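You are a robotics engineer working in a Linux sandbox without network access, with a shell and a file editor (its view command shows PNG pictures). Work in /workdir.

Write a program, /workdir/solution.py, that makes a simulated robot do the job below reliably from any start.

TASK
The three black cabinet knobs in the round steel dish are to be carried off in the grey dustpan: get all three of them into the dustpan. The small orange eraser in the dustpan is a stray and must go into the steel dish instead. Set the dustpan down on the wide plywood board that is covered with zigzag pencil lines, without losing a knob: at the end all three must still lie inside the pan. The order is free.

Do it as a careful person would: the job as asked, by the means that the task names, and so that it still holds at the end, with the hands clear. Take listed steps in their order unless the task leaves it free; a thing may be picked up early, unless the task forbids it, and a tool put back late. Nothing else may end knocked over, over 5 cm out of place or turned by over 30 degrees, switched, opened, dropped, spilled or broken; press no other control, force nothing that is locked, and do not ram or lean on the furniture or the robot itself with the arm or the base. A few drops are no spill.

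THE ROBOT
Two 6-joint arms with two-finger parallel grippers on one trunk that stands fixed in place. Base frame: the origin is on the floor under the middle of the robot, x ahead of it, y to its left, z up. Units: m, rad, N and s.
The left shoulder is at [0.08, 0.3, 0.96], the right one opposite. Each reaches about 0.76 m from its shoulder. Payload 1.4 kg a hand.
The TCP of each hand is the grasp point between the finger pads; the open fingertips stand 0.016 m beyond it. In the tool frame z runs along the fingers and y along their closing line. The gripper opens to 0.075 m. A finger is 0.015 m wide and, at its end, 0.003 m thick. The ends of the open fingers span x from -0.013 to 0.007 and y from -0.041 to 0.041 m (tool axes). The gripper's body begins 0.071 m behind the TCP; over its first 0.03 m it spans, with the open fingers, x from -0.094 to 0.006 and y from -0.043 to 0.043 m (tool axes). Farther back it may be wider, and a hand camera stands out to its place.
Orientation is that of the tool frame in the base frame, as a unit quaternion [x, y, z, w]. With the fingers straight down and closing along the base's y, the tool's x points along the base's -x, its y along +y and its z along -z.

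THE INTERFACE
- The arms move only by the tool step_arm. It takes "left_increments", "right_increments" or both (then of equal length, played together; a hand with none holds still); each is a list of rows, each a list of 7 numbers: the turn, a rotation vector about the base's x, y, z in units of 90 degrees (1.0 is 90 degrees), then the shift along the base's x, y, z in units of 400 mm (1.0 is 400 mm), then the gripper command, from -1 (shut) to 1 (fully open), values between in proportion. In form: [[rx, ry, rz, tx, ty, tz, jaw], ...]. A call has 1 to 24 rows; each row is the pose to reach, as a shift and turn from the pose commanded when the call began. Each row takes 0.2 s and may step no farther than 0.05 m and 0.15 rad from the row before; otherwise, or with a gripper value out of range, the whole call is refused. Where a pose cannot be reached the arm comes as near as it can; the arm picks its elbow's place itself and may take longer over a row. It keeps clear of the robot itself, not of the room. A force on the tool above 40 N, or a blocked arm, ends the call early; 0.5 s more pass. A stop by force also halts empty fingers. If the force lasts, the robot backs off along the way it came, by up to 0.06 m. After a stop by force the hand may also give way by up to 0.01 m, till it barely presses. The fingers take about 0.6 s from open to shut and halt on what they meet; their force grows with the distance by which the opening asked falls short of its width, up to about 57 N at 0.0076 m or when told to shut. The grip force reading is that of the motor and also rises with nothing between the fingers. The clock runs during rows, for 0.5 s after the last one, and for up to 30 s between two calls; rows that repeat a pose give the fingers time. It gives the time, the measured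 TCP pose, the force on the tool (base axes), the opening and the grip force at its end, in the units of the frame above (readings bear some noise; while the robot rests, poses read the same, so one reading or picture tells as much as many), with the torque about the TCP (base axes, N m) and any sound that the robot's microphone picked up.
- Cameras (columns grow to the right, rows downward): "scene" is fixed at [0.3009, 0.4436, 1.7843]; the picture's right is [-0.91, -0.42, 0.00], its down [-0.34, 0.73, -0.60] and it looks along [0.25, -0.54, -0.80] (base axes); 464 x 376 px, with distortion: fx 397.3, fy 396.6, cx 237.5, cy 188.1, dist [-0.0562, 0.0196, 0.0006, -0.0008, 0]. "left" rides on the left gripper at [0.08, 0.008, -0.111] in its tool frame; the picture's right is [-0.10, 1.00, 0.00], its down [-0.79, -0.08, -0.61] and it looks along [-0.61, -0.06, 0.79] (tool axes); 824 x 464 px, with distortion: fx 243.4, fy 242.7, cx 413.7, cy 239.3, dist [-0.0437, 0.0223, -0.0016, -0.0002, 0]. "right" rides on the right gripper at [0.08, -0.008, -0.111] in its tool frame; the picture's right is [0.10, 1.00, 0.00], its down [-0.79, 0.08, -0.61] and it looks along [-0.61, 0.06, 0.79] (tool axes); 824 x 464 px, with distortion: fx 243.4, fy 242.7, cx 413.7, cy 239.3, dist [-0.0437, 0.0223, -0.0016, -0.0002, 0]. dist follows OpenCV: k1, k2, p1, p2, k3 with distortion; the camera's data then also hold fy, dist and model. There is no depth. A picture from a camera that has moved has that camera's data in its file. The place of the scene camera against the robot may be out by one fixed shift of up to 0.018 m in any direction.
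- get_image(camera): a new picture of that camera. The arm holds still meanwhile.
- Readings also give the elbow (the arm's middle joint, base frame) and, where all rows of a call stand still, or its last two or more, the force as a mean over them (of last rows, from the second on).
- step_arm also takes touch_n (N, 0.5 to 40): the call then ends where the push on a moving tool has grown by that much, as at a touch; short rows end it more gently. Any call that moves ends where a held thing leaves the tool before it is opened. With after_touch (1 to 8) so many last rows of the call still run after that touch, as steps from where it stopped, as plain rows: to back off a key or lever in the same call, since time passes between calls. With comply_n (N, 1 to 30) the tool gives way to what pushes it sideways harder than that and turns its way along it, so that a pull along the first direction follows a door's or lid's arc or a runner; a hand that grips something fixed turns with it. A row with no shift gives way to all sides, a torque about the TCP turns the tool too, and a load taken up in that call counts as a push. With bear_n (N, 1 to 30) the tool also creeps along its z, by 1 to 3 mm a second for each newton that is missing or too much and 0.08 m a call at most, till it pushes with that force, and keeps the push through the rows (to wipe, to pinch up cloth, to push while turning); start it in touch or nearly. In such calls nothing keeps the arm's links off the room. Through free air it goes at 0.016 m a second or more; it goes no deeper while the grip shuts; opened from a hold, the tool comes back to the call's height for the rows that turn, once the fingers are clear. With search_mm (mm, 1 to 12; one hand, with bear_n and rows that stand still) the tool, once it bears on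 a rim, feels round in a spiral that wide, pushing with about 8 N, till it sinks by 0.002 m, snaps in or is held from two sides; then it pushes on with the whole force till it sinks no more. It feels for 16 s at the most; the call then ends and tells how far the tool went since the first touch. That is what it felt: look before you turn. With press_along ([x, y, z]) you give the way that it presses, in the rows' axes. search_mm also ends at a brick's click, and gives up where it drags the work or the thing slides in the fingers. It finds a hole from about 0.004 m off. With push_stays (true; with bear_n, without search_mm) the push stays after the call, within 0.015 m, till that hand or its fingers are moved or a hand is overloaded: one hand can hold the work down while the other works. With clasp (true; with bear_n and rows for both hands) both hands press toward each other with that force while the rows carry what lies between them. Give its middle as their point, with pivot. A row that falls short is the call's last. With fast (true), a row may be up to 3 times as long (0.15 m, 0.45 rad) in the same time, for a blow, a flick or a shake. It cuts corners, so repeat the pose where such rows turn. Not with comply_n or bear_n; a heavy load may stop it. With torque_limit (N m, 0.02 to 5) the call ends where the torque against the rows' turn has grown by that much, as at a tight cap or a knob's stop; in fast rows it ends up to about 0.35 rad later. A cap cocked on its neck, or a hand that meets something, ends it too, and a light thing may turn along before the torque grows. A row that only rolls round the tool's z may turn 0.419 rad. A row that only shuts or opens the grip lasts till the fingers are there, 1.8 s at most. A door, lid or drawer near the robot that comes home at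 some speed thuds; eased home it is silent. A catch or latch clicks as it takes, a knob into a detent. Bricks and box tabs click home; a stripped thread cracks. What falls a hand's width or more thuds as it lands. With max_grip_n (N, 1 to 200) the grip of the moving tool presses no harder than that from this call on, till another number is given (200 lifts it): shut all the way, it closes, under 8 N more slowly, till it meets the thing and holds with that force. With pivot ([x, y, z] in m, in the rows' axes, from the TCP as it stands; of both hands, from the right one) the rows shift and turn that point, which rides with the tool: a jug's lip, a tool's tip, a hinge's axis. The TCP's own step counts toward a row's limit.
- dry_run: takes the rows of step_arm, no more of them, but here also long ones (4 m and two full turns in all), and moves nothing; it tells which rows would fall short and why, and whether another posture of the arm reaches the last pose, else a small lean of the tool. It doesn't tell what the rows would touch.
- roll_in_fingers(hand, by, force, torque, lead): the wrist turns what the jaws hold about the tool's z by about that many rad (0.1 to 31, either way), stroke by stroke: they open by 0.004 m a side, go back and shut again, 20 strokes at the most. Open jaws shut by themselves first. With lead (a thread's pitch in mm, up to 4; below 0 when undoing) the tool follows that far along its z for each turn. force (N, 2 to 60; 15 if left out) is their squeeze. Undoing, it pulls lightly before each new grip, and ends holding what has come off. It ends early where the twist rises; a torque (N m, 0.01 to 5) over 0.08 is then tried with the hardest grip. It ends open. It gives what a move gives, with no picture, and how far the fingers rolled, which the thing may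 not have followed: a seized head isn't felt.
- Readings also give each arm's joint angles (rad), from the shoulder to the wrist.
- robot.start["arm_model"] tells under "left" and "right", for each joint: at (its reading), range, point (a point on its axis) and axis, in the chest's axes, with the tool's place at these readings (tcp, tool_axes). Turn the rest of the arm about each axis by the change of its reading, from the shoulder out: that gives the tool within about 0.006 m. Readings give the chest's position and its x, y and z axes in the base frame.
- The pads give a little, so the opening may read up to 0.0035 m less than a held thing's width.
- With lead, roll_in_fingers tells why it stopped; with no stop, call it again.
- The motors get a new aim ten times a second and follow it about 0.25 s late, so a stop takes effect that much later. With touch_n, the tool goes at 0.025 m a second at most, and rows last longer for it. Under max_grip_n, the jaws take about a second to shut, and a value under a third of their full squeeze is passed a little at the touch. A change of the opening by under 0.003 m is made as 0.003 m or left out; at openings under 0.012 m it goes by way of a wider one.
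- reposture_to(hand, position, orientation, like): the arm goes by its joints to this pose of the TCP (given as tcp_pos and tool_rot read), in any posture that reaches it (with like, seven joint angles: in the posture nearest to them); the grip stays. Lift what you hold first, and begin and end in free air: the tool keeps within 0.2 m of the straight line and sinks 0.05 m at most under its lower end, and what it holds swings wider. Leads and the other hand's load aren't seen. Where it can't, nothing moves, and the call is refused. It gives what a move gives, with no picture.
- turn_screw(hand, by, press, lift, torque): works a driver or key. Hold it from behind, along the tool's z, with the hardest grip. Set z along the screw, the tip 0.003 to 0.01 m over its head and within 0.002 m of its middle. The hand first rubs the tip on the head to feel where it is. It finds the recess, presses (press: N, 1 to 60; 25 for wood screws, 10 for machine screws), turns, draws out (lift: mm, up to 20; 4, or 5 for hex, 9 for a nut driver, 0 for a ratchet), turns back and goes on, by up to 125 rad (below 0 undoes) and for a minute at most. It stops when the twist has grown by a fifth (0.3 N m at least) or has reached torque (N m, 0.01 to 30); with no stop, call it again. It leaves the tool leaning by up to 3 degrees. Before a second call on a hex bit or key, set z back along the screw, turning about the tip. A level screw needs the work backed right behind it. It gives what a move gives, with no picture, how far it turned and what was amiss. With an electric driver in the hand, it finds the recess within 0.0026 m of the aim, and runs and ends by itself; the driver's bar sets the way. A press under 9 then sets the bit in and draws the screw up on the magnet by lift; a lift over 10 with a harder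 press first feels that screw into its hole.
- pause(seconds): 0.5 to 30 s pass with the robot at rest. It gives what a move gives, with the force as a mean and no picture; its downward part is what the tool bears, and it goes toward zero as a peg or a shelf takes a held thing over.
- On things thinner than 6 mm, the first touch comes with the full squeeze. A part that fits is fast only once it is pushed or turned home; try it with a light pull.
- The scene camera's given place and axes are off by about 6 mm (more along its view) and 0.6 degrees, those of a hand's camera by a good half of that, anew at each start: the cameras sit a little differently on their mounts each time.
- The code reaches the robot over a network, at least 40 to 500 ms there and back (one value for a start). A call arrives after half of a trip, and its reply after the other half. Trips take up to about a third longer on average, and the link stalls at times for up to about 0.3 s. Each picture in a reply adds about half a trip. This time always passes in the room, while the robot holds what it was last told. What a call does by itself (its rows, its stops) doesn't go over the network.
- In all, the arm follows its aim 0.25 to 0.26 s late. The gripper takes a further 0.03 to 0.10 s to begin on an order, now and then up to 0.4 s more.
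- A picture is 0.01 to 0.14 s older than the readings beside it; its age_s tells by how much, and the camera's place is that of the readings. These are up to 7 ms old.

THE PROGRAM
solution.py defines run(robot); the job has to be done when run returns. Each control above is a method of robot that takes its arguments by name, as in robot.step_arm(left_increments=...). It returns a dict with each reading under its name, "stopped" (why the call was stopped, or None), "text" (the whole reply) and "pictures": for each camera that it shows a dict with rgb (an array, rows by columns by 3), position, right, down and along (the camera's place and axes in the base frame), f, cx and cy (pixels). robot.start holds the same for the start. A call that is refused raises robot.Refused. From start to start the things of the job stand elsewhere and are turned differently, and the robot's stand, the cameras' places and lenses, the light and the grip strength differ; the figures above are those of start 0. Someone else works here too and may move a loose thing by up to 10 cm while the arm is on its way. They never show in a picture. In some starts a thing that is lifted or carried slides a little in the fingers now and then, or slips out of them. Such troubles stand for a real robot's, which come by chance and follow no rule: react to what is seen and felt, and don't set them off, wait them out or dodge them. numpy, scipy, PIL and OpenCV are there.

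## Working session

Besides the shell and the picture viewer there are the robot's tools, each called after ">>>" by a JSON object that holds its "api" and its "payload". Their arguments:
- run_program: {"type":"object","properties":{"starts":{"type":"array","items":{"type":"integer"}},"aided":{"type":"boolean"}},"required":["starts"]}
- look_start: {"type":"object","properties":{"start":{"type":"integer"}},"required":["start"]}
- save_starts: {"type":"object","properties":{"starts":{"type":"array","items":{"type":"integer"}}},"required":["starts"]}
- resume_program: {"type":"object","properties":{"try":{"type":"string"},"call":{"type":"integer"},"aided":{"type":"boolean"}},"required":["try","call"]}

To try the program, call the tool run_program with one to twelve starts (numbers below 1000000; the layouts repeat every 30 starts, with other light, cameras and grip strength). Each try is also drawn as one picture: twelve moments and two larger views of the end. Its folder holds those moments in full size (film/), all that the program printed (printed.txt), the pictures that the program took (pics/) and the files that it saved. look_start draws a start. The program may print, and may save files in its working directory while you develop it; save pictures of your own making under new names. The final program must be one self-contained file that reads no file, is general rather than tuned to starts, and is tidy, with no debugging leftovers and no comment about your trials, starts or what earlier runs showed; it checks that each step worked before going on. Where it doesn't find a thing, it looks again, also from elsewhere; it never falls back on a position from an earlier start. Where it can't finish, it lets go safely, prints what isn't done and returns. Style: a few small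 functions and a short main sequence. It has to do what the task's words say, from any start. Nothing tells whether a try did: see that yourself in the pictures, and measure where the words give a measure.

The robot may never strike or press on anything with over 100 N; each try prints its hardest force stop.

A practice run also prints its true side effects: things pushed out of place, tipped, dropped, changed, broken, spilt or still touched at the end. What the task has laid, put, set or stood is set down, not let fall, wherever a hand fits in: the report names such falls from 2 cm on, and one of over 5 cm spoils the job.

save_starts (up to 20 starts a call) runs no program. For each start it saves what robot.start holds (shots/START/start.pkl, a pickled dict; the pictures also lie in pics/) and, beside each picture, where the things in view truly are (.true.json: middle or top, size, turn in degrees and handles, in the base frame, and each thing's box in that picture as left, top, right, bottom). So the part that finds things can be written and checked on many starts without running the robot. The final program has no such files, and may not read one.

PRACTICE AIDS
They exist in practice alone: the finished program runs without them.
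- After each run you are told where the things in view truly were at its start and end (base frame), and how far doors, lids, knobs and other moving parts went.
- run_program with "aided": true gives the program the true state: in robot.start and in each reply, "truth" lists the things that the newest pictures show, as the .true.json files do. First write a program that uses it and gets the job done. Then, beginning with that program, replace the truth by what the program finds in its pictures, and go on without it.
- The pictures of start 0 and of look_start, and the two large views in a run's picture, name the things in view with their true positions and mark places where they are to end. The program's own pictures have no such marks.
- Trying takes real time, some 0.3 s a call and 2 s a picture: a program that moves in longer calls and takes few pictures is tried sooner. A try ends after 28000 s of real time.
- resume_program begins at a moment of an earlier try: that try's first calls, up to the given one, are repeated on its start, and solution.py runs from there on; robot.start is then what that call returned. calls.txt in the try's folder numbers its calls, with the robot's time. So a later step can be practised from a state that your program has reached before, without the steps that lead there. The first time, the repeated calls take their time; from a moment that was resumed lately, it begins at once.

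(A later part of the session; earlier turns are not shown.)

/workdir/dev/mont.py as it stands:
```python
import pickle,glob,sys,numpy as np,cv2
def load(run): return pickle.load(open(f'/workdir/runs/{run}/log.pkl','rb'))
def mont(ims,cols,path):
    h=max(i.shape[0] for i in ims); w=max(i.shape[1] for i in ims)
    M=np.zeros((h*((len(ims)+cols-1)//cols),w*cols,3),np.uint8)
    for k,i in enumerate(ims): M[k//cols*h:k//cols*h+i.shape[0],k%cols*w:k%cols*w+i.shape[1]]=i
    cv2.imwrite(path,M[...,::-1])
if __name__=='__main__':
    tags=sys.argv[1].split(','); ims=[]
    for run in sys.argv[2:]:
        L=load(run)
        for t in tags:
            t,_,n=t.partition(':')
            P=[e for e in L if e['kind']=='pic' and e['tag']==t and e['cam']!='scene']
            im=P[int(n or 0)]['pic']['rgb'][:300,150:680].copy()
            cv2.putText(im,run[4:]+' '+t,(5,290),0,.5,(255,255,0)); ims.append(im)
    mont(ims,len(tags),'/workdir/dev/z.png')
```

```bash
cd /workdir; sed -n 1,470p dev/final.py
```

```text
"""Puts the knobs into the dustpan and the eraser into the dish, then sets the dustpan on the pencilled board.

The left arm sorts the small parts; the right arm carries the pan by its side wall. Each arm sees through its
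own hand camera: fitting the outlines of pan, dish and board gives their poses and the arm's own error.
A pose is (x, y, z, turn about x, turn about y, yaw); a place is (x, y, z, yaw).
"""
from collections import Counter, namedtuple

import cv2
import numpy as np
from scipy.spatial.distance import cdist
from scipy.spatial.transform import Rotation as Rot

BENCH = 0.9
UP = np.array([0, 0, 1.0])
TIP = np.array([0, 0, 0.012])
OPEN = 0.075
REACH = 0.492
WEDGED = 7
ROW = {'pan': 1, 'dish': 2, 'board': 3}
FLOOR = {'board': 0.018, 'dish': 0.014, 'pan': 0.0035}
HOME = {'knob': 'pan', 'eraser': 'dish'}
COUNT = {'knob': 3, 'eraser': 1}
RELAY = np.array([0.585, 0, BENCH, 0, 0, 0])
WALL_GRIPS = np.array([(x, -0.12, 0.028) for x in (0.02, 0.045, 0)])
LOOKOUTS = {'left': [(.44, .22, 1.09, -.14), (.47, .1, 1.06, -.3), (.46, .33, 1.07, -.3), (.4, .2, 1.13, 0)],
            'right': [(.44, -.2, 1.09, .14), (.45, -.36, 1.09, 0), (.47, -.1, 1.06, .3), (.4, -.28, 1.13, -.15)]}
RANDOM = np.random.default_rng(0)

Part = namedtuple('Part', 'name place score')
Grip = namedtuple('Grip', 'slant aside opening height')
Load = namedtuple('Load', 'name height tilt origin')


class Unfinished(Exception):
    pass


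# ---------------------------------------------------------------- shapes

def grid(*axes):
    return np.stack(np.meshgrid(*axes, indexing='ij'), -1).reshape(-1, len(axes))


def circle(radius, z, n):
    angles = np.arange(n) * 2 * np.pi / n
    return np.c_[radius * np.cos(angles), radius * np.sin(angles), np.full(n, z)]


def arc(radius, z):
    return circle(radius, z, 36)[np.arange(-7, 8)]


def box(x, y, z):
    return [(x, y, z), (-x, y, z), (-x, -y, z), (x, -y, z)]


def along(corners, n):
    """n points on each side of a chain of corners."""
    return np.concatenate([np.linspace(a, b, n + 2)[1:-1] for a, b in zip(corners, corners[1:])])


def rim(x, y, z, n):
    return along(box(x, y, z) + [(x, y, z)], n)


def pan_rim(x, y, n):
    half = [(-.07, y, .016), (.03, y, .047), (x, y, .047)]
    return along(half + [(x, 0, .047)] + [(a, -b, c) for a, b, c in half[::-1]], n)


def mirrored(rows):
    return rows + [np.multiply(row, [1, -1, 1]) for row in rows]


def loop(points, facing=0):
    return [(a, b, facing * np.cross(np.subtract(b, a), UP)) for a, b in zip(points, np.roll(points, -1, 0))]


def wire(segments, gap=0.008):
    """An outline: rows of (point, direction, side from which it shows) along the segments."""
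    rows = []
    for a, b, side in segments:
        run = np.subtract(b, a)
        length = np.linalg.norm(run)
        n = max(1, round(length / gap))
        rows += [[a + run * (k + 0.5) / n, run / length, side] for k in range(n)]
    return np.array(rows, float)


def finger(opening, side):
    """The outline of one finger in the tool frame."""
    y = opening / 2
    outer = [(.005, y + .003, .011), (.005, y + .006, -.006), (.005, y + .0205, -.043)]
    inner = [(.003, y, .0163), (-.006, y, .0168), (-.028, y, -.013)]
    return wire([(*np.multiply(line[k:k + 2], [1, side, 1]), ANY) for line in (outer, inner) for k in (0, 1)], 0.003)


def fingers(opening):
    return np.concatenate([finger(opening, 1), finger(opening, -1)])


ANY = (0, 0, 0)
CAMERA_CASE = grid([.1], np.linspace(-.03, .03, 9), [-.1, -.115, -.13])
OUTLINES = {
    'pan': wire(mirrored([
        ((-.1335, 0, .001), (-.1335, .121, .001), ANY), ((-.094, 0, .0158), (-.094, .119, .0158), ANY),
        ((.083, 0, .0473), (.083, .121, .0473), ANY), ((.08, 0, .003), (.08, .119, .003), (-1, 0, 0)),
        ((-.0843, .121, .0119), (.03, .121, .0473), ANY), ((.03, .121, .0473), (.083, .121, .0473), ANY),
        ((0, .119, .003), (.08, .119, .003), (0, -1, -.15)), ((.08, .119, .003), (.08, .119, .047), (-.05, -1, 0))])),
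    'dish': wire(loop(circle(.0735, .041, 48))),
    'board': wire(loop(box(.15, .1, .018)) + loop(box(.15, .1, 0), 1), 0.012),
}
# The tops of things that the fingers must keep off; walls are made thick on the side away from the fingers.
BODIES = {
    'in pan': np.concatenate([pan_rim(.08 + out, .119 + out, 30) for out in (0, .005, .01, .015)]),
    'by pan': np.concatenate([pan_rim(.083 - out, .122 - out, 30) for out in (0, .005, .01, .015, .02)]),
    'in dish': np.concatenate([circle(r, min(.042, 2 * r - .104), 90) for r in np.arange(.061, .09, .004)]),
    'by dish': np.concatenate([circle(r, .042, 90) for r in np.arange(.051, .076, .004)]),
    'knob': np.r_[circle(.015, .009, 24), circle(.009, .025, 14), circle(.003, .025, 4)],
    'tipped knob': np.r_[circle(.017, .02, 24), circle(.01, .03, 14), circle(.003, .03, 4)],
    'eraser': grid(np.linspace(-.038, .038, 17), np.linspace(-.011, .011, 5), [.012]),
}
# A cue is (map, points, other points, step): the map is higher by about that step at the first points.
CUES = {
    'pan': [('pale', pan_rim(.065, .105, 3), pan_rim(.11, .138, 3), .3),
            ('dark', along([(-.112, -.12, .008), (-.112, .12, .008)], 8),
             along([(-.07, -.12, .003), (-.07, .12, .003)], 8), .3)],
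    'dish': [('pale', arc(.069, .028), arc(.095, .041), .2), ('pale', arc(.069, .028), arc(.05, .014), .2),
             ('lined', circle(.072, .041, 24), circle(.09, .041, 24), .04)],
    'board': [('pale', rim(.138, .088, .018, 7), rim(.17, .12, .009, 7), .08),
              ('lined', grid(np.linspace(-.11, .11, 9), [-.035, .035], [.018]),
               grid(np.linspace(-.11, .11, 9), [-.082, .082], [.018]), .015)],
    'knob': [('dark', circle(.005, .0125, 8), circle(.025, .01, 8), .8)],
    'eraser': [('orange', circle(.003, .012, 8), circle(.035, .01, 8), .35)],
}
YAWS = {'pan': np.arange(-.75, .8, .15), 'dish': [0], 'board': np.arange(0, np.pi, .13)}
# (yaw, tilt) of a part; a knob may stand, stand on its flange, lean or lie on its side.
POSTURES = {'knob': np.r_[[(0, 0), (0, np.pi)], grid(np.arange(12) * np.pi / 6, [1.05, 1.88])],
            'eraser': grid(np.arange(-1.55, 1.55, .1), [0])}
# A knob's head, stem and flange as ellipsoids: offset along its axis, radius, half length.
KNOB = np.array([(-.0085, .0148, .0066), (.004, .0055, .009), (.0115, .0087, .001)])
# The top edge of a container's walls, and the factors that give their foot.
WALLS = {'pan': (np.r_[pan_rim(.081, .12, 10), along([(-.094, -.13, .016), (-.094, .13, .016)], 12)], [1, 1, 0]),
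         'dish': (circle(.0735, .041, 40), [.82, .82, 0])}


def rotation(pose):
    return Rot.from_rotvec([pose[3], pose[4], 0]) * Rot.from_rotvec([0, 0, pose[5]])


def at(pose, points):
    return pose[:3] + rotation(pose).apply(points)


def local(pose, points):
    return (points[..., :3] - pose[:3]) @ rotation(pose).as_matrix()


def placed(outline, pose):
    world = outline @ rotation(pose).as_matrix().T
    world[:, 0] += pose[:3]
    return world


def spread(points, places):
    """The points of a shape at each of many places."""
    c, s = np.cos(places[:, 3:4]), np.sin(places[:, 3:4])
    x, y, z = points.T
    return np.stack([c * x - s * y, s * x + c * y, z + 0 * c], -1) + places[:, None, :3]


def unit(vectors):
    return vectors / (np.linalg.norm(vectors, axis=-1, keepdims=True) + 1e-12)


def knob_silhouette(places, eye):
    """For a knob at each of many places, pairs of points inside and outside its silhouette, and which count."""
    yaw, tilt = places[:, 3], places[:, 4]
    axis = np.c_[np.cos(yaw) * np.sin(tilt), np.sin(yaw) * np.sin(tilt), np.cos(tilt)]
    middle = places[:, :3] + 0.0125 * UP
    across = unit(np.cross(axis, middle - eye))
    plane = np.stack([across, unit(np.cross(middle - eye, across))], 1)
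    shown = (axis * plane[:, 1]).sum(1, keepdims=True)
    offset, radius, half = KNOB.T
    centres = np.stack([0 * offset * shown, offset * shown], -1)
    sizes = np.stack([radius + 0 * shown, np.sqrt(radius ** 2 + (half ** 2 - radius ** 2) * shown ** 2)], -1)
    piece = np.repeat([0, 1, 2], [18, 2, 10])
    ring = np.r_[circle(1, 0, 18), circle(1, 0, 2), circle(1, 0, 10)][:, :2]
    edge, normal = centres[:, piece] + ring * sizes[:, piece], unit(ring / sizes[:, piece])
    inside, outside = edge - 0.0016 * normal, edge + 0.0021 * normal
    free = np.linalg.norm((outside[:, :, None] - centres[:, None]) / (sizes[:, None] + 0.0013), axis=3).min(2) > 1
    return middle[:, None] + inside @ plane, middle[:, None] + outside @ plane, free


def eraser_sleeve(places, eye):
    """The same for the eraser's orange sleeve."""
    return spread(rim(.016, .008, .01, 4), places), spread(rim(.029, .018, .009, 4), places), True


# For each small part: the map and step that mark it, its shape, and the least score that counts as a sighting.
MARKS = {'knob': ('black', .8, knob_silhouette, .52), 'eraser': ('orange', .35, eraser_sleeve, .63)}


# ---------------------------------------------------------------- seeing

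def sample(image, uv):
    flat = uv.reshape(-1, uv.shape[-2], 2).astype(np.float32)
    chunks = [cv2.remap(image, flat[k:k + 30000], None, cv2.INTER_LINEAR, borderMode=cv2.BORDER_REPLICATE)
              for k in range(0, len(flat), 30000)]
    return np.concatenate(chunks).reshape(uv.shape[:-1] + image.shape[2:])


class View:
    """A hand camera's picture, with a camera pose that can be corrected."""

    def __init__(self, picture):
        self.picture = picture
        self.log = np.log(cv2.GaussianBlur(picture['rgb'].astype(np.float32), (0, 0), 0.7) + 15)
        self.clear = np.zeros(self.log.shape[:2], np.float32)
        self.clear[3:290, 3:-3] = 1
        self.range = np.full_like(self.clear, 9)
        red, green, blue = np.moveaxis(self.log, 2, 0)
        grey = self.log.mean(2)
        lines = np.minimum(cv2.morphologyEx(grey, cv2.MORPH_BLACKHAT, np.ones((5, 5))), 0.15)
        self.maps = {'dark': -grey, 'black': blue - 2 * red, 'pale': cv2.GaussianBlur(blue - red, (0, 0), 1.2),
                     'lined': cv2.GaussianBlur(lines, (0, 0), 2), 'orange': np.minimum(red - green, green - blue)}
        self.aim(np.zeros(6))

    def aim(self, error):
        p = self.picture
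        self.eye = p['position'] + error[:3]
        self.axes = rotation(error).as_matrix() @ np.array([p['right'], p['down'], p['along']]).T

    def project(self, points):
        p = self.picture
        c = (points - self.eye) @ self.axes
        depth = np.maximum(c[..., 2], 1e-4)
        x, y = c[..., 0] / depth, c[..., 1] / depth
        k1, k2, p1, p2, k3 = p['dist']
        r = np.minimum(x * x + y * y, 5)
        gain = 1 + r * (k1 + r * (k2 + r * k3))
        return np.stack([p['f'] * (x * gain + 2 * p1 * x * y + p2 * (r + 2 * x * x)) + p['cx'],
                         p['fy'] * (y * gain + 2 * p2 * x * y + p1 * (r + 2 * y * y)) + p['cy']], -1)

    def hide(self, points):
        hull = cv2.convexHull(np.clip(self.project(points), -2000, 2000).astype(np.int32))
        cv2.fillConvexPoly(self.clear, hull, 0)
        cv2.polylines(self.clear, [hull], True, 0, 6)

    def distance(self, points):
        return np.linalg.norm((points - self.eye)[..., :2], axis=-1)

    def screen(self, panels):
        """Notes for each pixel how far the camera sees before an upright panel blocks it."""
        self.range[:] = 9
        for panel in sorted(panels, key=lambda panel: -self.distance(panel[0])):
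            corners = self.project(panel).round().astype(np.int32)
            if abs(corners).max() < 1500:
                cv2.fillConvexPoly(self.range, corners, self.distance(panel[0]))
                cv2.polylines(self.range, [corners], True, self.distance(panel[0]), 2)

    def trace(self, outline):
        """The pixels of a placed outline, its normals there, and which of its points can be seen."""
        points = outline[:, 0]
        uv = self.project(points)
        run = self.project(points + 1e-3 * outline[:, 1]) - uv
        normal = run[:, ::-1] * [1, -1] / (np.linalg.norm(run, axis=1, keepdims=True) + 1e-9)
        facing = ((self.eye - points) * outline[:, 2]).sum(1) >= 0
        return uv, normal, facing & (sample(self.clear, uv) > 0.9)

    def contrast(self, uv, across, ahead):
        jump = sum(sample(self.log, uv + across + k * ahead) - sample(self.log, uv - across + k * ahead)
                   for k in (-1.5, 0, 1.5)) / 3
        return jump.mean(2) ** 2 + (2.5 * (jump[..., 0] - jump[..., 2])) ** 2

    def edges(self, outline, reach):
        """For each point of a placed outline the best edge within reach, with a weight."""
        uv, normal, seen = self.trace(outline)
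        span = np.maximum(2, reach * self.picture['f'] / np.linalg.norm(outline[:, 0] - self.eye, axis=1))
        steps = np.linspace(-1, 1, 2 * int(np.median(span) * 2) + 1)
        across, ahead = normal[:, None], normal[:, None, ::-1] * [1, -1]
        tried = uv[:, None] + (span[:, None] * steps)[..., None] * across
        sharp, rough = self.contrast(tried, across, ahead), self.contrast(tried, ahead, across)
        weight = np.maximum(sharp - rough, 0) / (sharp + 0.05 ** 2) * (sample(self.clear, tried) > 0.9)
        best = np.arange(len(uv)), (sharp ** 0.15 * weight * (1 - 0.4 * steps ** 2)).argmax(1)
        return tried[best], normal, seen * weight[best], seen, span

    def votes(self, kind, step, these, those, valid=True, unseen=0.0):
        """For rows of point pairs, how far a map is higher by the step at the first points, up to 1."""
        layers = np.dstack([self.maps[kind], self.clear, self.range])
        high, low = (sample(layers, self.project(points)) for points in (these, those))
        _, clear, reach = np.moveaxis(np.minimum(high, low), 2, 0)
        seen = valid & (clear > 0.9) & (reach > self.distance(these) - 0.004)
        return np.where(seen, np.clip((high - low)[..., 0] / step, -0.3, 1), unseen).mean(1)

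    def likeness(self, name, places):
        """How well a thing at each of many places agrees with its cues."""
        return np.mean([self.votes(kind, step, spread(these, places), spread(those, places))
                        for kind, these, those, step in CUES[name]], 0)


def fit(view, outlines, prior, cov, reaches, guess):
    """Adjusts the camera's error (row 0) and the poses (further rows) until the outlines lie on edges.

    Returns the new rows, their covariance and, for each outline, the share of it that found an edge.
    """
    state, stiffness = guess.copy(), np.linalg.inv(cov)
    for reach in reaches:
        view.aim(state[0])
        found = {k: view.edges(placed(outline, state[k]), reach) for k, outline in outlines.items()}
        for _ in range(3):
            view.aim(state[0])
            info, pull, quality = stiffness.copy(), stiffness @ (prior - state).ravel(), {}
            for k, (edge, normal, weight, seen, span) in found.items():
                points = at(state[k], outlines[k][:, 0])
                uv = view.project(points)
                miss = ((edge - uv) * normal).sum(1)
                slope = ((view.project(points + 1e-4 * np.eye(3)[:, None]) - uv) * normal).sum(2).T / 1e-4
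                rows = np.zeros((len(uv), *state.shape))
                rows[:, 0] = -np.c_[slope, np.cross(points - view.eye, slope)]
                rows[:, k] = np.c_[slope, np.cross(points - state[k, :3], slope)]
                rows = rows.reshape(len(uv), -1)
                trust = weight / (1 + (2.5 * miss / span) ** 2) ** 2 / 4
                info += rows.T @ (rows * trust[:, None])
                pull += rows.T @ (trust * miss)
                quality[k] = (weight * (abs(miss) < 0.7 * span)).sum() / max(1, seen.sum())
            state += np.linalg.solve(info, pull).reshape(state.shape)
    view.aim(state[0])
    return state, np.linalg.inv(info), quality


def peaks(places, scores, count, turn=0.0):
    """The indices of the best places that lie well apart."""
    best, scores = [], scores.copy()
    for _ in range(count):
        best.append(scores.argmax())
        gap = (places - places[best[-1]])[:, :4] * [1, 1, 0, turn]
        scores[np.linalg.norm(gap, axis=1) < 0.024] = -9
    return best


class Tracker:
    """A Kalman filter over one hand camera's error, the poses of pan, dish and board, and the error's mean."""

    def __init__(self):
        self.state = np.zeros((5, 6))
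        self.cov = np.diag(np.tile([.005, .005, .005, .05, .05, .05], 5) ** 2)
        self.known, self.seen, self.lost = set(), set(), set()
        self.last = np.full(6, 9.0)
        self.pan_lifted = self.pan_held = False

    def __getitem__(self, name):
        return self.state[ROW[name]]

    def loosened(self, name, pose, shift):
        """State and covariance with one thing started afresh near a pose."""
        state, cov, rows = self.state.copy(), self.cov.copy(), slice(6 * ROW[name], 6 * ROW[name] + 6)
        height, tilt = (.012, .04) if name == 'pan' and self.pan_lifted else (1e-4, 1e-4)
        state[ROW[name]], cov[rows], cov[:, rows] = pose, 0, 0
        cov[rows, rows] = np.diag(np.square([shift, shift, height, tilt, tilt, 6 * shift]))
        return state, cov

    def in_sight(self, view, name, pose):
        """The points of a thing's outline that the picture should show."""
        outline = placed(OUTLINES[name], pose)
        seen = view.trace(outline)[2]
        if name == 'board' and 'pan' in self.known:
            rays = view.eye + np.linspace(0.1, 1, 19)[:, None, None] * (outline[:, 0] - view.eye)
            seen &= ~(abs(local(self['pan'], rays) - [-.025, 0, .022]) < [.112, .126, .028]).all(2).any(0)
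        return OUTLINES[name][seen]

    def drift(self, view):
        """The farther the hand has moved, the more the camera's error falls back to scatter about its mean."""
        now = np.r_[view.picture['position'], 0.6 * view.picture['along']]
        kept, self.last = 0.98 * np.exp(-np.linalg.norm(now - self.last) / 0.3), now
        change = np.eye(30)
        change[:6, :6], change[:6, 24:] = kept * np.eye(6), (1 - kept) * np.eye(6)
        scatter = np.sqrt(1 - kept ** 2) * np.array([.004, .004, .004, .02, .02, .02])
        self.state = (change @ self.state.ravel()).reshape(5, 6)
        self.cov = change @ self.cov @ change.T + np.diag(np.r_[scatter, [.001, .001, 0, 0, 0, .004] * 3, [0] * 6] ** 2)
        view.aim(self.state[0])

    def best_fit(self, view, outlines):
        """Fits from one random guess after another, until the best result is a good one."""
        best, top = None, -1
        for k, guess in enumerate(RANDOM.multivariate_normal(self.state.ravel(), self.cov, 60).reshape(-1, 5, 6)):
            reaches = [.02, .015, .01, .006, .004, .002, .002][2 * (k % 2):]
            result = fit(view, outlines, self.state, self.cov, reaches, guess if k > 1 else self.state)
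            score = sum(quality * len(outlines[row]) for row, quality in result[2].items())
            best, top = (result, score) if score > top else (best, top)
            if k >= 9 and min(best[2].values()) > 0.85:
                break
        return best

    def follow(self, view):
        """Takes in a new picture; things in sight are then `seen` where they were, `lost` or in doubt."""
        self.drift(view)
        names = sorted(self.known - ({'pan'} if self.pan_held else set()))
        outlines = {name: self.in_sight(view, name, self[name]) for name in names}
        self.seen, self.lost = {name for name in names if len(outlines[name]) >= 14}, set()
        while self.seen:
            state, cov, quality = self.best_fit(view, {ROW[name]: outlines[name] for name in sorted(self.seen)})
            worst = min(sorted(self.seen), key=lambda name: quality[ROW[name]])
            if quality[ROW[worst]] > 0.77:
                self.state, self.cov = state, cov
                break
            self.seen.remove(worst)
            if quality[ROW[worst]] < 0.66:
                self.lost.add(worst)
        view.aim(self.state[0])

    def candidates(self, view, name):
        """Rough (camera error, pose) pairs for a thing from all over the bench."""
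        places = grid(np.arange(.42, .84, .012), view.eye[1] + np.arange(-.42, .42, .012), [BENCH], YAWS[name])
        if name == 'pan':
            places[:, 2] += FLOOR['board'] * self.holds('board', places)
        tilts = [0] if self.known else [-.07, 0, .07]
        for error in self.state[0] + grid([0], [0], [0], tilts, tilts, [0]):
            view.aim(error)
            for k in peaks(places, view.likeness(name, places), 8 if self.known else 2, 0.1):
                for jitter in range(3 if name == 'board' else 1):
                    x, y, z, yaw = places[k] + RANDOM.normal(0, [.006, .006, 0, .05]) * jitter
                    yield error, np.array([x, y, z, 0, 0, yaw])

    def search(self, view, name):
        """Looks for a thing anew and takes the best fit if it is a good one."""
        best, row = None, ROW[name]
        for error, pose in self.candidates(view, name):
            state, cov = self.loosened(name, pose, 0.05)
            view.aim(error)
            outline = self.in_sight(view, name, pose)
            if len(outline) < 0.25 * len(OUTLINES[name]):
                continue
            state, cov, quality = fit(view, {row: outline}, state, cov, [.02, .015, .01, .006, .004, .002, .002],
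                                      np.r_[[error], state[1:]])
            likeness = view.likeness(name, state[None, row, [0, 1, 2, 5]])[0]
            if quality[row] > 0.78 and likeness > 0.3 and (best is None or quality[row] + likeness / 2 > best[0]):
                best = quality[row] + likeness / 2, state, cov
        if best:
            self.state, self.cov = best[1:]
            self.known.add(name)
            self.seen.add(name)
        view.aim(self.state[0])

    def holds(self, name, points):
        """Whether points lie over the floor of pan or dish, or over the board."""
        x, y, _ = local(self[name], points).T
        inside = {'pan': (abs(x + .005) < .085) & (abs(y) < .119), 'dish': np.hypot(x, y) < .06,
                  'board': (abs(x) < .15) & (abs(y) < .1)}
        return inside[name] & (name in self.known)

    def ground(self, places):
        height = np.full(len(places), BENCH)
        for name, floor in FLOOR.items():
            over = self.holds(name, places)
            height[over] = at(self[name], local(self[name], places[over]) * [1, 1, 0] + floor * UP)[:, 2]
        return height

    def walls(self):
        """The walls of pan and dish as narrow panels."""
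        for name in self.known & set(WALLS):
            top, foot = (at(self[name], WALLS[name][0] * factor) for factor in (1, WALLS[name][1]))
            yield from np.stack([top, np.roll(top, 1, 0), np.roll(foot, 1, 0), foot], 1)

    def places(self, view, name, centre, reach):
        """Places about a centre, clear of walls, where a spot of a part's colour shows; each in every posture."""
        spots = grid(*(centre[k] + np.arange(-reach[k], reach[k], 0.002) for k in (0, 1)), [BENCH], [0])
        spots[:, 2] = self.ground(spots)
        spots = spots[np.argsort(-view.likeness(name, spots))[:max(300, len(spots) // 50)], :3]
```

```bash
cd /workdir; sed -n 470,960p dev/final.py
```

```text
        spots = spots[np.argsort(-view.likeness(name, spots))[:max(300, len(spots) // 50)], :3]
        spots = spots[cdist(spots[:, :2], np.array([*self.walls()])[:, 3, :2]).min(1) > 0.0115]
        return np.c_[np.repeat(spots, len(POSTURES[name]), 0), np.tile(POSTURES[name], (len(spots), 1))]

    def parts(self, view, name, centre, reach):
        """The knobs, or the eraser, that the picture shows; each one found hides what lies behind it."""
        kind, step, shape, least = MARKS[name]
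        view.screen(self.walls())
        places, found = self.places(view, name, centre, reach), []
        pairs = shape(places, view.eye)
        while len(places) and len(found) < COUNT[name]:
            scores = view.votes(kind, step, *pairs, unseen=0.45) - 0.08 * (places[:, 4] > 0)
            k = scores.argmax()
            if scores[k] < least:
                break
            near = (abs(places - places[k]) < [.008, .008, .002, .6, .1]).all(1)
            found.append(Part(name, np.average(places, 0, near * (scores - scores[k] + 0.08).clip(0)), scores[k]))
            view.hide(pairs[0][k])
        return found

    def rests_in(self, part, *names):
        return any(self.holds(name, part.place) for name in names)

    def refind(self, view, part):
        """A part's exact place, or None if it is no longer about where it was."""
        found = self.parts(view, part.name, part.place, (0.02, 0.02))
        return next((new for new in found if np.hypot(*(new.place - part.place)[:2]) < 0.014), None)


# ---------------------------------------------------------------- moving

def turned(yaw, tilt):
    """The tool's orientation with the fingers down, leaning forward by tilt in the direction yaw."""
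    return Rot.from_euler('ZY', [yaw, np.pi - tilt])


def yaw_and_tilt(turn):
    x, y, z = turn.apply(UP)
    return np.arctan2(y, x), np.arccos(-z)


class Arm:
    """One arm, steered by where its fingertips truly are."""

    def __init__(self, robot, hand):
        self.robot, self.hand, self.reply = robot, hand, robot.start
        self.shoulder = np.array([0.06, 0.3 if hand == 'left' else -0.3])
        self.tracker, self.lookouts = Tracker(), LOOKOUTS[hand]
        self.opening, self.load = OPEN, None
        tcp, turn = self.reading()
        self.camera = turn.inv().apply(robot.start['pictures'][hand]['position'] - tcp)
        self.finger_shift = np.zeros(3)

    @property
    def width(self):
        return self.reply[self.hand + '_grip_width']

    def reading(self):
        return np.array(self.reply[self.hand + '_tcp_pos']), Rot.from_quat(self.reply[self.hand + '_tool_rot'])

    def pose(self):
        (tcp, read), error = self.reading(), self.tracker.state[0]
        turn = rotation(error) * read
        return tcp + read.apply(self.camera) + error[:3] + turn.apply(TIP + self.finger_shift - self.camera), turn

    def reading_for(self, tip, turn):
        error = self.tracker.state[0]
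        read = rotation(error).inv() * turn
        return tip - turn.apply(TIP + self.finger_shift - self.camera) - error[:3] - read.apply(self.camera), read

    def heading(self, point):
        return np.arctan2(*(point[:2] - self.shoulder)[::-1])

    def stretch(self, tip, turn):
        """The distance from shoulder to wrist at a pose."""
        tcp, read = self.reading_for(tip, turn)
        wrist, axis = tcp - read.apply([.0438, 0, .1664]), read.apply(UP)
        out = wrist[:2] - self.shoulder
        link = np.array([axis[:2] @ out / np.linalg.norm(out), axis[2]])
        return np.linalg.norm([np.linalg.norm(out) - .02, wrist[2] - .96] - .074 * link / np.linalg.norm(link))

    def lean(self, stops, least, most=0.77, reach=REACH):
        """The orientation for the first (tip, yaw), tilted just enough to reach them all."""
        for tilt in np.linspace(least, max(least, most), 16):
            if all(self.stretch(tip, turned(yaw, tilt)) < reach for tip, yaw in stops):
                break
        return turned(stops[0][1], tilt)

    def step(self, shift, spin, row=0.03, **options):
        """Sends one call; False if it was stopped."""
        n = int(np.clip(np.ceil(max(np.linalg.norm(shift) / row, np.linalg.norm(spin) / 0.1)), 1, 24))
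        last = np.r_[spin / (np.pi / 2), shift / 0.4]
        rows = [np.r_[last * k / n, 2 * self.opening / OPEN - 1].tolist() for k in range(1, n + 1)]
        self.reply = self.robot.step_arm(**{self.hand + '_increments': rows}, **options)
        return not self.reply['stopped']

    def move(self, tip, turn, row=0.03):
        (tcp, read), (now, facing) = self.reading_for(np.array(tip), turn), self.reading()
        return self.step(tcp - now, (read * facing.inv()).as_rotvec(), row)

    def travel(self, tip, turn, row=0.03):
        """A move that keeps any small surplus of height, since the arm sags after a downward correction."""
        surplus = self.pose()[0][2] - tip[2]
        return self.move(tip + UP * (surplus if 0 < surplus < 0.03 else 0), turn, row)

    def rise(self, height, turn=None, row=0.02):
        tip, now = self.pose()
        tip[2], (yaw, tilt) = height, yaw_and_tilt(now)
        turn = self.lean([(tip, yaw)], tilt, 0.9, REACH + 0.005) if turn is None else turn
        for _ in range(5):
            if self.pose()[0][2] > height - 0.005 or not self.move(tip, turn, row):
                break

    def lower(self, tip, turn, beyond=0.0, give=0.012):
        """Goes down in ever shorter steps until the tip is there or borne; returns how far above it ended."""
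        allowed, lost = 0.045, 0
        for _ in range(25):
            gap = self.pose()[0][2] - tip[2]
            down = np.clip(0.65 * gap, 0.004, 0.03)
            if gap < 0.0015 - beyond or lost > allowed or not self.move(tip + UP * (gap - down), turn, 0.012):
                break
            sunk = gap + tip[2] - self.pose()[0][2]
            allowed, lost = (give, 0) if sunk > 0.3 * down else (allowed, lost + down - sunk)
        return self.pose()[0][2] - tip[2]

    def grip(self, opening, force=200):
        self.opening = opening
        self.step(np.zeros(3), np.zeros(3), max_grip_n=force)
        return self.width

    def holding(self):
        if self.load and self.width < (0.001 if self.load.name == 'pan' else 0.006):
            print('The', self.load.name, 'slipped out of the fingers.')
            self.load = None
        return self.load is not None

    def release(self):
        self.grip(min(OPEN, max(0.034, self.width + 0.015)))
        self.load = None

    def go_to_lookout(self, number=0):
        x, y, z, yaw = self.lookouts[number]
        self.rise(self.clearance())
        self.opening = OPEN
        self.move((x, y, z), turned(yaw, 0.42))

    def clearance(self):
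        """A height at which the hand and its load pass over the rims of pan and dish."""
        return max(BENCH, self.tracker['pan'][2]) + 0.072

    def picture(self):
        return View(self.robot.get_image(camera=self.hand)['pictures'][self.hand])

    def look(self):
        view, (tcp, read) = self.picture(), self.reading()
        for side in (1, -1):
            view.hide(tcp + read.apply(finger(self.width, side)[:, 0] + self.finger_shift))
        if self.load and self.load.name != 'pan':
            view.hide(tcp + read.apply(TIP + self.finger_shift + grid([-.026, .026], [-.018, .018], [-.02, .024])))
        self.tracker.follow(view)
        return view

    def start(self):
        """Lifts the hand over the bench and measures where the camera sees its fingers."""
        tip, turn = self.pose()
        self.move((min(tip[0], 0.38), tip[1], BENCH + 0.085), turn)
        self.go_to_lookout()
        tcp, read = self.reading()
        prior = np.array([np.zeros(6), [*tcp, 0, 0, 0]])
        cov = np.diag(np.square([1e-5] * 6 + [.004] * 3 + [1e-5] * 3))
        outline = fingers(self.width) @ read.as_matrix().T
        state, _, quality = fit(self.picture(), {1: outline}, prior, cov, [.008, .005, .003, .002, .001], prior)
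        if quality[1] > 0.6:
            self.finger_shift = read.inv().apply(state[1, :3] - tcp)


# ---------------------------------------------------------------- the job

def merged(parts, counts):
    """The best sightings, one for each thing and no more of a kind than there are."""
    kept = []
    for part in sorted(parts, key=lambda part: -part.score):
        same = [other for other in kept if other.name == part.name]
        if len(same) < counts[part.name] and all(np.hypot(*(part.place - o.place)[:2]) > 0.018 for o in same):
            kept.append(part)
    return kept


def survey(arm, things, counts):
    """Looks from one lookout after another until the things and the counted parts are found."""
    tracker, parts, found = arm.tracker, [], set()
    for number in range(len(arm.lookouts)):
        arm.go_to_lookout(number)
        view = arm.look()
        for name in things:
            if name not in tracker.seen and name not in found:
                tracker.search(view, name)
        found |= tracker.seen
        if tracker.seen and found >= set(things):
            parts += [part for name in counts if counts[name]
                      for part in tracker.parts(view, name, (0.65, view.eye[1]), (0.18, 0.32))]
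            parts = merged(parts, counts)
            if len(parts) == sum(counts.values()):
                break
    if not found >= set(things):
        raise Unfinished('cannot find the ' + ' and the '.join(set(things) - found))
    return parts


def approach(arm, target, update):
    """Comes near a (tip, turn) in stages and updates it from a picture at each; None if that fails."""
    up, back = 0.062, 0.025
    for _ in range(5):
        tip, turn = target
        yaw = yaw_and_tilt(turn)[0]
        stop = tip + [-back * np.cos(yaw), -back * np.sin(yaw), up]
        arrived = (arm.travel if up > 0.05 else arm.move)(stop, turn)
        target = update(arm.look()) if arrived else None
        if target is None or up < 0.05 and np.hypot(*(target[0] - tip + stop - arm.pose()[0])[:2]) < 0.007:
            break
        up, back = 0.034, 0.006
    return target


def reached(arm, target, slack):
    """Lowers the open fingers to a target; False if something kept them off it."""
    return target is not None and arm.lower(*target) < slack and np.hypot(*(arm.pose()[0] - target[0])[:2]) < 0.007


def bodies(parts):
    return [spread(BODIES['tipped knob' if part.place[4] else part.name], part.place[None])[0] for part in parts]


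def grasp(arm, part, grip=Grip(0, 0, OPEN, 0.007)):
    """The (tip, turn) that takes a part with a grip that is slanted and set aside from the plain one."""
    (yaw, tilt), heading = part.place[3:], arm.heading(part.place)
    if part.name == 'eraser':
        heading += (yaw - heading + np.pi / 2) % np.pi - np.pi / 2
    heading += grip.slant
    to_head = -0.005 * np.sin(tilt) * np.array([np.cos(yaw), np.sin(yaw), 0])
    tip = part.place[:3] + to_head + [-grip.aside * np.sin(heading), grip.aside * np.cos(heading), grip.height]
    return tip, arm.lean([(tip + 0.02 * UP, heading)], 0.5, 0.77 if part.place[2] > BENCH + 0.001 else 0.88)


def grips_for(arm, part):
    """The possible grips, each with how awkward it is; an upright knob can also be taken by its stem."""
    if part.name == 'eraser':
        for slant, aside in grid(np.linspace(-.6, .6, 13), [0, -.0045, .0045]):
            yield Grip(slant, aside, 0.037 + 0.03 * abs(slant), 0.007), (slant / 0.25) ** 2 + abs(aside) / 0.005
        return
    yaw, tilt = part.place[3:]
    for slant, aside in grid(np.linspace(-1.2, 1.2, 17), [0, -.003, .003]):
        askew = (np.sin(tilt) * np.sin(2 * (arm.heading(part.place) + slant - yaw))) ** 2
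        awkward = (slant / 0.8) ** 2 + abs(aside) / 0.005 + 3 * askew
        yield Grip(slant, aside, 0.044 + 0.004 * np.sin(tilt), 0.005 + 0.005 * np.sin(tilt)), awkward
        if tilt == 0:
            yield Grip(slant, aside, 0.03, 0.016), awkward + 4


def choose_grip(arm, part, others, spice):
    """The grip that leaves the fingers most room and stays in reach, and its cost; spice varies the choice."""
    tracker = arm.tracker
    tops = np.concatenate([at(tracker[name], BODIES[('in ' if tracker.rests_in(part, name) else 'by ') + name])
                           for name in tracker.known & set(WALLS)] + bodies(others))

    def cost(grip):
        tip, turn = grasp(arm, part, grip)
        between = grid([0], np.linspace(-.5, .5, 15) * grip.opening, [.016])
        hand = tip + turn.apply(np.r_[fingers(grip.opening)[:, 0], between, CAMERA_CASE] - TIP)
        room = np.hypot(cdist(hand[:, :2], tops[:, :2]), np.maximum(0, hand[:, 2:] - tops[:, 2])).min(1)
        crowding = np.exp(-(room / 0.005) ** 2 - (hand[:, 2] - tip[2]) / 0.04).sum()
        return crowding + max(0, arm.stretch(tip, turn) - REACH) / 0.003

    rated = [(grip, awkward + cost(grip)) for grip, awkward in grips_for(arm, part)]
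    return min(rated, key=lambda pair: pair[1] + spice * RANDOM.random())


def pick(arm, part, grip):
    """Takes a knob or the eraser and lifts it; False unless it, and nothing else, came up."""
    def update(view):
        new = None if arm.tracker.lost & set(WALLS) else arm.tracker.refind(view, part)
        return new and grasp(arm, new, grip)

    arm.opening = grip.opening
    target = approach(arm, grasp(arm, part, grip), update)
    if reached(arm, target, 0.007):
        if 0.008 < arm.grip(0, 30) < 0.033:
            tip, turn = arm.pose()
            arm.load = Load(part.name, tip[2] - target[0][2] + grip.height, yaw_and_tilt(turn)[1], (tip, turn))
        else:
            arm.grip(grip.opening)
    arm.rise(arm.clearance())
    if arm.holding():
        arm.look()
    return arm.holding() and not arm.tracker.lost & set(WALLS)


def free_spot(arm, home, frame, others):
    """A point on the floor of a home, in its own frame, that is clear of other parts and easy to reach."""
    spots = {'pan': grid(np.arange(-.04, .041, .01), np.arange(-.07, .071, .01), [FLOOR['pan']]),
             'dish': grid([0], [0, -.025, .025], [FLOOR['dish']]), None: grid([0], [0, -.05, .05], [0])}[home]
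    cloud = np.concatenate([[(9, 9, 9)]] + bodies(others))

    def merit(spot):
        point = at(frame, spot)
        strain = max(0, arm.stretch(point + 0.03 * UP, turned(arm.heading(point), 0.66)) - REACH)
        return min(cdist([point[:2]], cloud[:, :2]).min(), 0.037) - strain + 0.05 * spot[0] - 0.03 * abs(spot[1])

    return max(spots, key=merit)


def cross_gap(arm, home):
    """Carries the load from one container over to the other where they stand closest."""
    dish = arm.tracker['dish'][:3]
    way = unit((arm.tracker['pan'][:3] - dish) * [1, 1, 0])
    for distance in (0.02, 0.15) if home == 'pan' else (0.15, 0.02):
        tip = dish + distance * way + [0.005, 0, arm.clearance() - BENCH]
        if arm.holding():
            arm.travel(tip, arm.lean([(tip, arm.heading(tip))], arm.load.tilt), 0.045)


def put(arm, others):
    """Sets the load down in its home, or between the arms if that is too far; keeps it if the place is amiss."""
    tracker, load = arm.tracker, arm.load
    home = HOME[load.name] if HOME[load.name] in tracker.known else None
    frame = lambda: tracker[home] if home else RELAY
    spot = free_spot(arm, home, frame(), others)

    def aim():
        tip = at(frame(), spot) + load.height * UP
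        return tip, arm.lean([(tip + 0.02 * UP, arm.heading(tip))], load.tilt)

    if tracker.known >= set(WALLS):
        cross_gap(arm, home)
    if arm.holding():
        target = approach(arm, aim(), lambda view: aim() if arm.holding() and home not in tracker.lost else None)
        if target and arm.lower(*target, beyond=0.005) < 0.012:
            arm.release()


def put_back(arm):
    """Returns whatever the hand still holds to where it was taken."""
    if arm.holding():
        tip, turn = arm.load.origin
        arm.rise(arm.clearance())
        arm.travel(np.r_[tip[:2], arm.clearance()], turn, 0.02)
        arm.lower(tip, turn, beyond=0.005)
        arm.release()


def next_pick(arm, parts, misses):
    """The next (part, grip) worth trying. A part wedged on the bench waits until the pan has gone."""
    tracker = arm.tracker
    tries = lambda part: sum(np.hypot(*(part.place - place)[:2]) < 0.025 for place in misses)
    for part in sorted(parts, key=lambda part: (tries(part) // 2, part.name != 'knob', part.place[0])):
        at_relay = HOME[part.name] not in tracker.known and part.place[1] * np.sign(arm.shoulder[1]) < 0.07
        too_far = arm.stretch(*grasp(arm, part)) > REACH + 0.015
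        if tracker.rests_in(part, HOME[part.name]) or at_relay or too_far or tries(part) > 3:
            continue
        grip, cost = choose_grip(arm, part, [other for other in parts if other is not part], 2 * tries(part))
        if cost < WEDGED or tracker.rests_in(part, 'pan', 'dish') or not tracker.known >= set(WALLS):
            return part, grip
    return None, None


def sort_parts(arm, things, counts):
    """Brings the parts within reach towards their homes; returns how many of each kind were last seen at home."""
    misses = []
    for _ in range(20):
        parts = survey(arm, things, counts)
        part, grip = next_pick(arm, parts, misses)
        if part is None:
            break
        if pick(arm, part, grip):
            put(arm, [other for other in parts if other is not part])
        misses.append(part.place)
        put_back(arm)
    return Counter(part.name for part in parts if arm.tracker.rests_in(part, HOME[part.name]))


def pan_goal(tracker):
    """The pan's pose on the board, turned a little so that the gripped wall comes nearer to the arm."""
    return np.array([*tracker['board'][:3] + [-0.02, 0, FLOOR['board']], 0, 0, -0.3])


def take_pan(arm, spot):
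    """Pinches the pan's right wall at a spot; False if the fingers did not close on it."""
    tracker = arm.tracker

    def aim():
        stops = [(at(pose, spot) * [1, 1, 0] + (BENCH + 0.08) * UP, pose[5])
                 for pose in (tracker['pan'], pan_goal(tracker))]
        return at(tracker['pan'], spot), arm.lean(stops, 0.52, 0.9, REACH + 0.008)

    arm.opening = 0.034
    target = approach(arm, aim(), lambda view: aim() if 'pan' in tracker.seen else None)
    if reached(arm, target, 0.008):
        if 0.001 < arm.grip(0) < 0.008:
            arm.load = Load('pan', spot[2], yaw_and_tilt(target[1])[1], arm.pose())
        else:
            arm.release()
    return arm.holding()


def carry_pan(arm):
    """Carries the held pan low and level to the board and sets it down; False unless the board bore it."""
    tracker, (tip, turn) = arm.tracker, arm.pose()
    start = tracker['pan'] * [1, 1, 1, 0, 0, 1]
    held_at, level = local(tracker['pan'], tip), Rot.from_rotvec([0.035, -0.017, 0])
    held_turn = rotation(tracker['pan']).inv() * turn
    tracker.pan_lifted = tracker.pan_held = True
    for share in np.linspace(0, 1, 7):
        way = pan_goal(tracker) - start
        pose = start + way * [share ** 3 if way[0] > 0 else share, share, 0, 0, 0, share]
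        pose[2] = BENCH + 0.045
        if share == 0:
            arm.rise(at(pose, held_at)[2], rotation(pose) * level * held_turn, 0.008)
        elif not arm.move(at(pose, held_at), rotation(pose) * level * held_turn, 0.012):
            break
        tracker['pan'][:] = pose
        if not arm.holding():
            break
        view = arm.look()
        if 'board' in tracker.lost and share < 0.7:
            tracker.search(view, 'board')
    pose[2], gap = pan_goal(tracker)[2], 1
    if arm.holding():
        gap = arm.lower(at(pose, held_at), rotation(pose) * held_turn, beyond=0.03, give=0.022)
    arm.release()
    tracker.pan_held = False
    tracker.state, tracker.cov = tracker.loosened('pan', pose, 0.008)
    arm.lookouts = sorted(arm.lookouts, key=lambda lookout: np.hypot(*(lookout[:2] - pose[:2])))
    return abs(gap) < 0.009


def pan_on_board(tracker):
    """Whether the pan lies level with its middle well within the board."""
    middle = at(tracker['pan'], circle(0.05, 0, 12) + [0.02, 0, 0])
    return tracker.holds('board', middle).all() and np.hypot(*tracker['pan'][3:5]) < 0.06


def deliver_pan(arm):
    """Carries the pan until it is seen to lie on the board."""
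    things, misses = ['pan', 'board'], 0
    for _ in range(8):
        survey(arm, things, {})
        if pan_on_board(arm.tracker):
            return
        taken = take_pan(arm, WALL_GRIPS[misses // 2 % 3])
        misses = 0 if taken else misses + 1
        things = ['pan'] if taken and carry_pan(arm) else ['pan', 'board']
    raise Unfinished('the dustpan does not lie on the board')


def step_aside(arm):
    """Lifts the hand clear of the bench and of the other arm."""
    if arm.pose()[0][2] < BENCH + 0.15:
        arm.go_to_lookout()
    arm.move((0.42, 1.2 * arm.shoulder[1], 1.09), turned(0, 0.42))


def run(robot):
    left, right = Arm(robot, 'left'), Arm(robot, 'right')
    try:
        left.start()
        right.start()
        erasers = sort_parts(left, ['pan', 'dish'], COUNT)['eraser']
        step_aside(left)
        deliver_pan(right)
        left.tracker.known.remove('pan')
        for _ in range(3):
            knobs = sort_parts(right, ['pan'], {'knob': 3, 'eraser': 1 - erasers})['knob']
            if knobs == 3 and erasers == 1:
                return
            step_aside(right)
            erasers = sort_parts(left, ['dish'], {'knob': 3 - knobs, 'eraser': 1})['eraser']
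            step_aside(left)
        raise Unfinished(f'seen are {knobs} of 3 knobs in the dustpan and {erasers} of 1 eraser in the dish')
    except (Unfinished, robot.Refused) as reason:
        print('Not done:', reason)
        for arm in (left, right):
            put_back(arm)
            step_aside(arm)
```

```bash
cd /workdir; cat dev/wrap.py; cat dev/tr.sh; cat dev/lg.py; ls runs/010_start18 runs/010_start18/film
```

```text
# ======================= dev wrapper (not part of the final program) =======================
import pickle as _pk, sys as _sys, time as _time, traceback as _tb
_T = []; _LOG = []; _TRUE = {}; _CALL = [0]; _Q = []
_NAMES = {'dustpan': 'pan', 'steel parts dish': 'dish', 'penciled shelf panel': 'board', 'cabinet knob': 'knob', 'eraser': 'eraser'}
def _w(*a): _T.append(' '.join(str(x) for x in a))
def _r(v, k=1000): return np.round(np.array(v, float) * k).astype(int).tolist()
def _stack():
    f = _sys._getframe(2); out = []
    while f:
        if not f.f_code.co_name.startswith(('_', '<')) and f.f_globals is globals() and f.f_code.co_name not in ('run', 'sort_parts', 'deliver_pan', 'move'): out.append(f.f_code.co_name)
        f = f.f_back
    return '/'.join(out[::-1])
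def _truth(o):
    cur = {}
    for t in o.get('truth') or []:
        if t['name'] in _NAMES and 'centre' in t: cur.setdefault(_NAMES[t['name']], []).append(t)
    out = []
    for n, ts in cur.items():
        for t in ts:
            key = (n, tuple(t['centre']), t['tilt'])
            if key not in _SHOWN: _SHOWN.add(key); out.append('%s %s y%d t%d' % (n, _r(t['centre']), t['yaw'], t['tilt']))
    if out: _w('      TRUE', '; '.join(out))
    _TRUE.update(cur); return cur
_SHOWN = set()
_step, _look, _search, _picture, _best, _refind, _lower, _run = Arm.step, Arm.look, Tracker.search, Arm.picture, Tracker.best_fit, Tracker.refind, Arm.lower, run
def _nstep(s, shift, spin, row=0.03, **kw):
    ok = _step(s, shift, spin, row, **kw); _CALL[0] += 1; o = s.reply; h = s.hand; p, r = s.pose()
    extra = [l[:150] for l in o['text'].split('\n') if not l.startswith(('left_', 'right_', 'time_s', 'chest', 'truth')) and 'joints allow' not in l]
    _w(_CALL[0], '%.0fs' % o['time_s'], h[0], _stack(), 'd', _r(shift), 'at', _r(p), _r(yaw_and_tilt(r), 57.3), 'F', _r(o[h + '_force'], 1), 'Tx', o[h + '_wrist_torque'][0], 'w', s.width, 'q4 %.2f' % o[h + '_joint angles'][3], o['stopped'] or '', extra or '')
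    return ok
def _npicture(s):
    o = s.robot.get_image(camera=s.hand); _CALL[0] += 1; p = o['pictures'][s.hand]; s._o = o
    _LOG.append(dict(call=_CALL[0], hand=s.hand, tag=_stack(), truth=o.get('truth'), reply={k: v for k, v in s.reply.items() if k != 'pictures'},
                     pic={k: v for k, v in p.items() if k != 'rgb'}, before=_pk.dumps(s.tracker.__dict__), shift=s.finger_shift.copy(), load=s.load and s.load.name))
    return View(p)
def _state(t): return ' '.join('%s%s %s y%d t%d' % (n, '' if n in t.seen else '!' if n in t.lost else '?', _r(t[n][:3]), t[n][5] * 57.3, np.hypot(*t[n][3:5]) * 57.3) for n in sorted(t.known))
def _nlook(s):
    _Q.clear(); t0 = _time.time(); v = _look(s); t = s.tracker; _LOG[-1]['after'] = t.state.copy()
    _w(_CALL[0], '   LOOK', _Q, 'err', _r(t.state[0, :3]), _r(t.state[0, 3:], 573), _state(t), '%.1fs' % (_time.time() - t0)); _truth(s._o)
    return v
def _nbest(s, view, outlines):
    b = _best(s, view, outlines); _Q.append({' PDB'[k]: (round(float(q), 2), len(outlines[k])) for k, q in b[2].items()}); return b
def _nsearch(s, view, name):
    _search(s, view, name); _LOG[-1]['after'] = s.state.copy(); _w('      SEARCH', name, name in s.seen, _state(s))
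_parts = Tracker.parts
def _nparts(s, view, name, centre, reach):
    f = _parts(s, view, name, centre, reach); _w('      FIND', name, _r(centre[:2]) if reach[0] < .1 else '', '->', ' '.join('%s y%d t%d %.2f;' % (_r(p.place[:3]), p.place[3] * 57.3, p.place[4] * 57.3, p.score) for p in f) or 'None'); return f
def _nlower(s, *a, **k):
    g = _lower(s, *a, **k); _w('      LOWERED', _r(s.pose()[0] - a[0]))
    if 'truth' in s.robot.start: _npicture(s); _truth(s._o)
    return g
Arm.step, Arm.look, Tracker.search, Arm.picture, Tracker.best_fit, Tracker.parts, Arm.lower = _nstep, _nlook, _nsearch, _npicture, _nbest, _nparts, _nlower
_choose = choose_grip
def choose_grip(arm, part, others, spice):
    g = _choose(arm, part, others, spice); _w('      GRIP', part.name, _r(part.place[:3]), np.round(g[0], 3), 'cost %.1f' % g[1]); return g
def run(robot):
    t0 = _time.time(); _truth(robot.start)
    try: _run(robot)
    except Exception: print(_tb.format_exc()[-900:])
    finally:
        open('trace.txt', 'w').write('\n'.join(_T)); _pk.dump(_LOG, open('log2.pkl', 'wb'))
        print('calls', _CALL[0], 'real %.0fs' % (_time.time() - t0), 'lost', sum('!' in l for l in _T if 'LOOK' in l), 'picks', sum('pick/grip' in l for l in _T), 'backs', sum('put_back/release' in l for l in _T), 'searches', sum('SEARCH' in l for l in _T), 'far', sum('out of reach' in l for l in _T))
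#!/bin/bash
# tr.sh RUN FROM TO : trace between calls
awk -v a=$2 -v b=$3 '{ if ($1 ~ /^[0-9]+$/) c=$1; if (c>=a && c<=b) print }' /workdir/runs/$1/trace.txt | sed 's/approach/app/;s/go_to_lookout/lookout/;s/left hand out of reach, approached as far as the arm can//;s/, /,/g;s/np.float64//g' | cut -c1-${4:-185}
# helpers for runs made with wrap.py
import pickle,glob,sys,json,numpy as np,cv2
sys.path.insert(0,'/workdir/dev')
from scipy.spatial.transform import Rotation as Rot
from mont import mont
NAMES={'dustpan':'pan','steel parts dish':'dish','penciled shelf panel':'board','cabinet knob':'knob','eraser':'eraser'}
def entries(run):
    L=pickle.load(open(f'/workdir/runs/{run}/log2.pkl','rb'))
    files=[f for f in sorted(glob.glob(f'/workdir/runs/{run}/pics/*.png')) if not f.split('/')[-1].startswith('000')]
    T={}
    assert len(files)==len(L),(len(files),len(L))
    for e,f in zip(L,files):
        e['file']=f; cur={}
        for t in e['truth'] or []:
            if t['name'] in NAMES and 'centre' in t: cur.setdefault(NAMES[t['name']],[]).append(t)
        T.update(cur); e['T']=dict(T); e['cur']=cur; e['run']=run
    return L
def rgb(e): return cv2.imread(e['file'])[...,::-1].copy()
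def view(M,e,after=True):
    p=dict(e['pic'],rgb=rgb(e)); v=M.View(p); h=e['hand']; r=e['reply']
    tcp=np.array(r[h+'_tcp_pos']); read=Rot.from_quat(r[h+'_tool_rot'])
    for side in (1,-1): v.hide(tcp+read.apply(M.finger(r[h+'_grip_width'],side)[:,0]+e['shift']))
    if e['load'] and e['load']!='pan': v.hide(tcp+read.apply(M.TIP+e['shift']+M.grid([-.026,.026],[-.018,.018],[-.02,.024])))
    t=M.Tracker(); t.__dict__.update(pickle.loads(e['before']))
    if after and 'after' in e: t.state=e['after'].copy(); v.aim(t.state[0])
    if len(t.state)==4: t.state=np.r_[t.state,t.state[:1]]
    return v,t
def get(run,call): return [e for e in entries(run) if e['call']==call][0]
def crop(M,v,centre,pts=(),half=60,Z=3):
    u,w=v.project(np.array([centre]))[0].round().astype(int); im=cv2.copyMakeBorder(v.picture['rgb'],300,300,300,300,0)[w+300-half:w+300+half,u+300-half:u+300+half]
    im=cv2.resize(im,None,fx=Z,fy=Z,interpolation=cv2.INTER_CUBIC)
    for P,col in pts:
        for p in v.project(P): cv2.circle(im,tuple(((p-[u-half,w-half]+.5)*Z-.5).round().astype(int).tolist()),1,col,-1)
    return im
runs/010_start18:
calls.txt
film
film.png
log2.pkl
pics
printed.txt
solution.py
trace.txt

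runs/010_start18/film:
00_0s.png
01_25s.png
02_60s.png
03_83s.png
04_106s.png
05_134s.png
06_189s.png
07_237s.png
08_295s.png
09_368s.png
10_508s.png
11_571s.png
```

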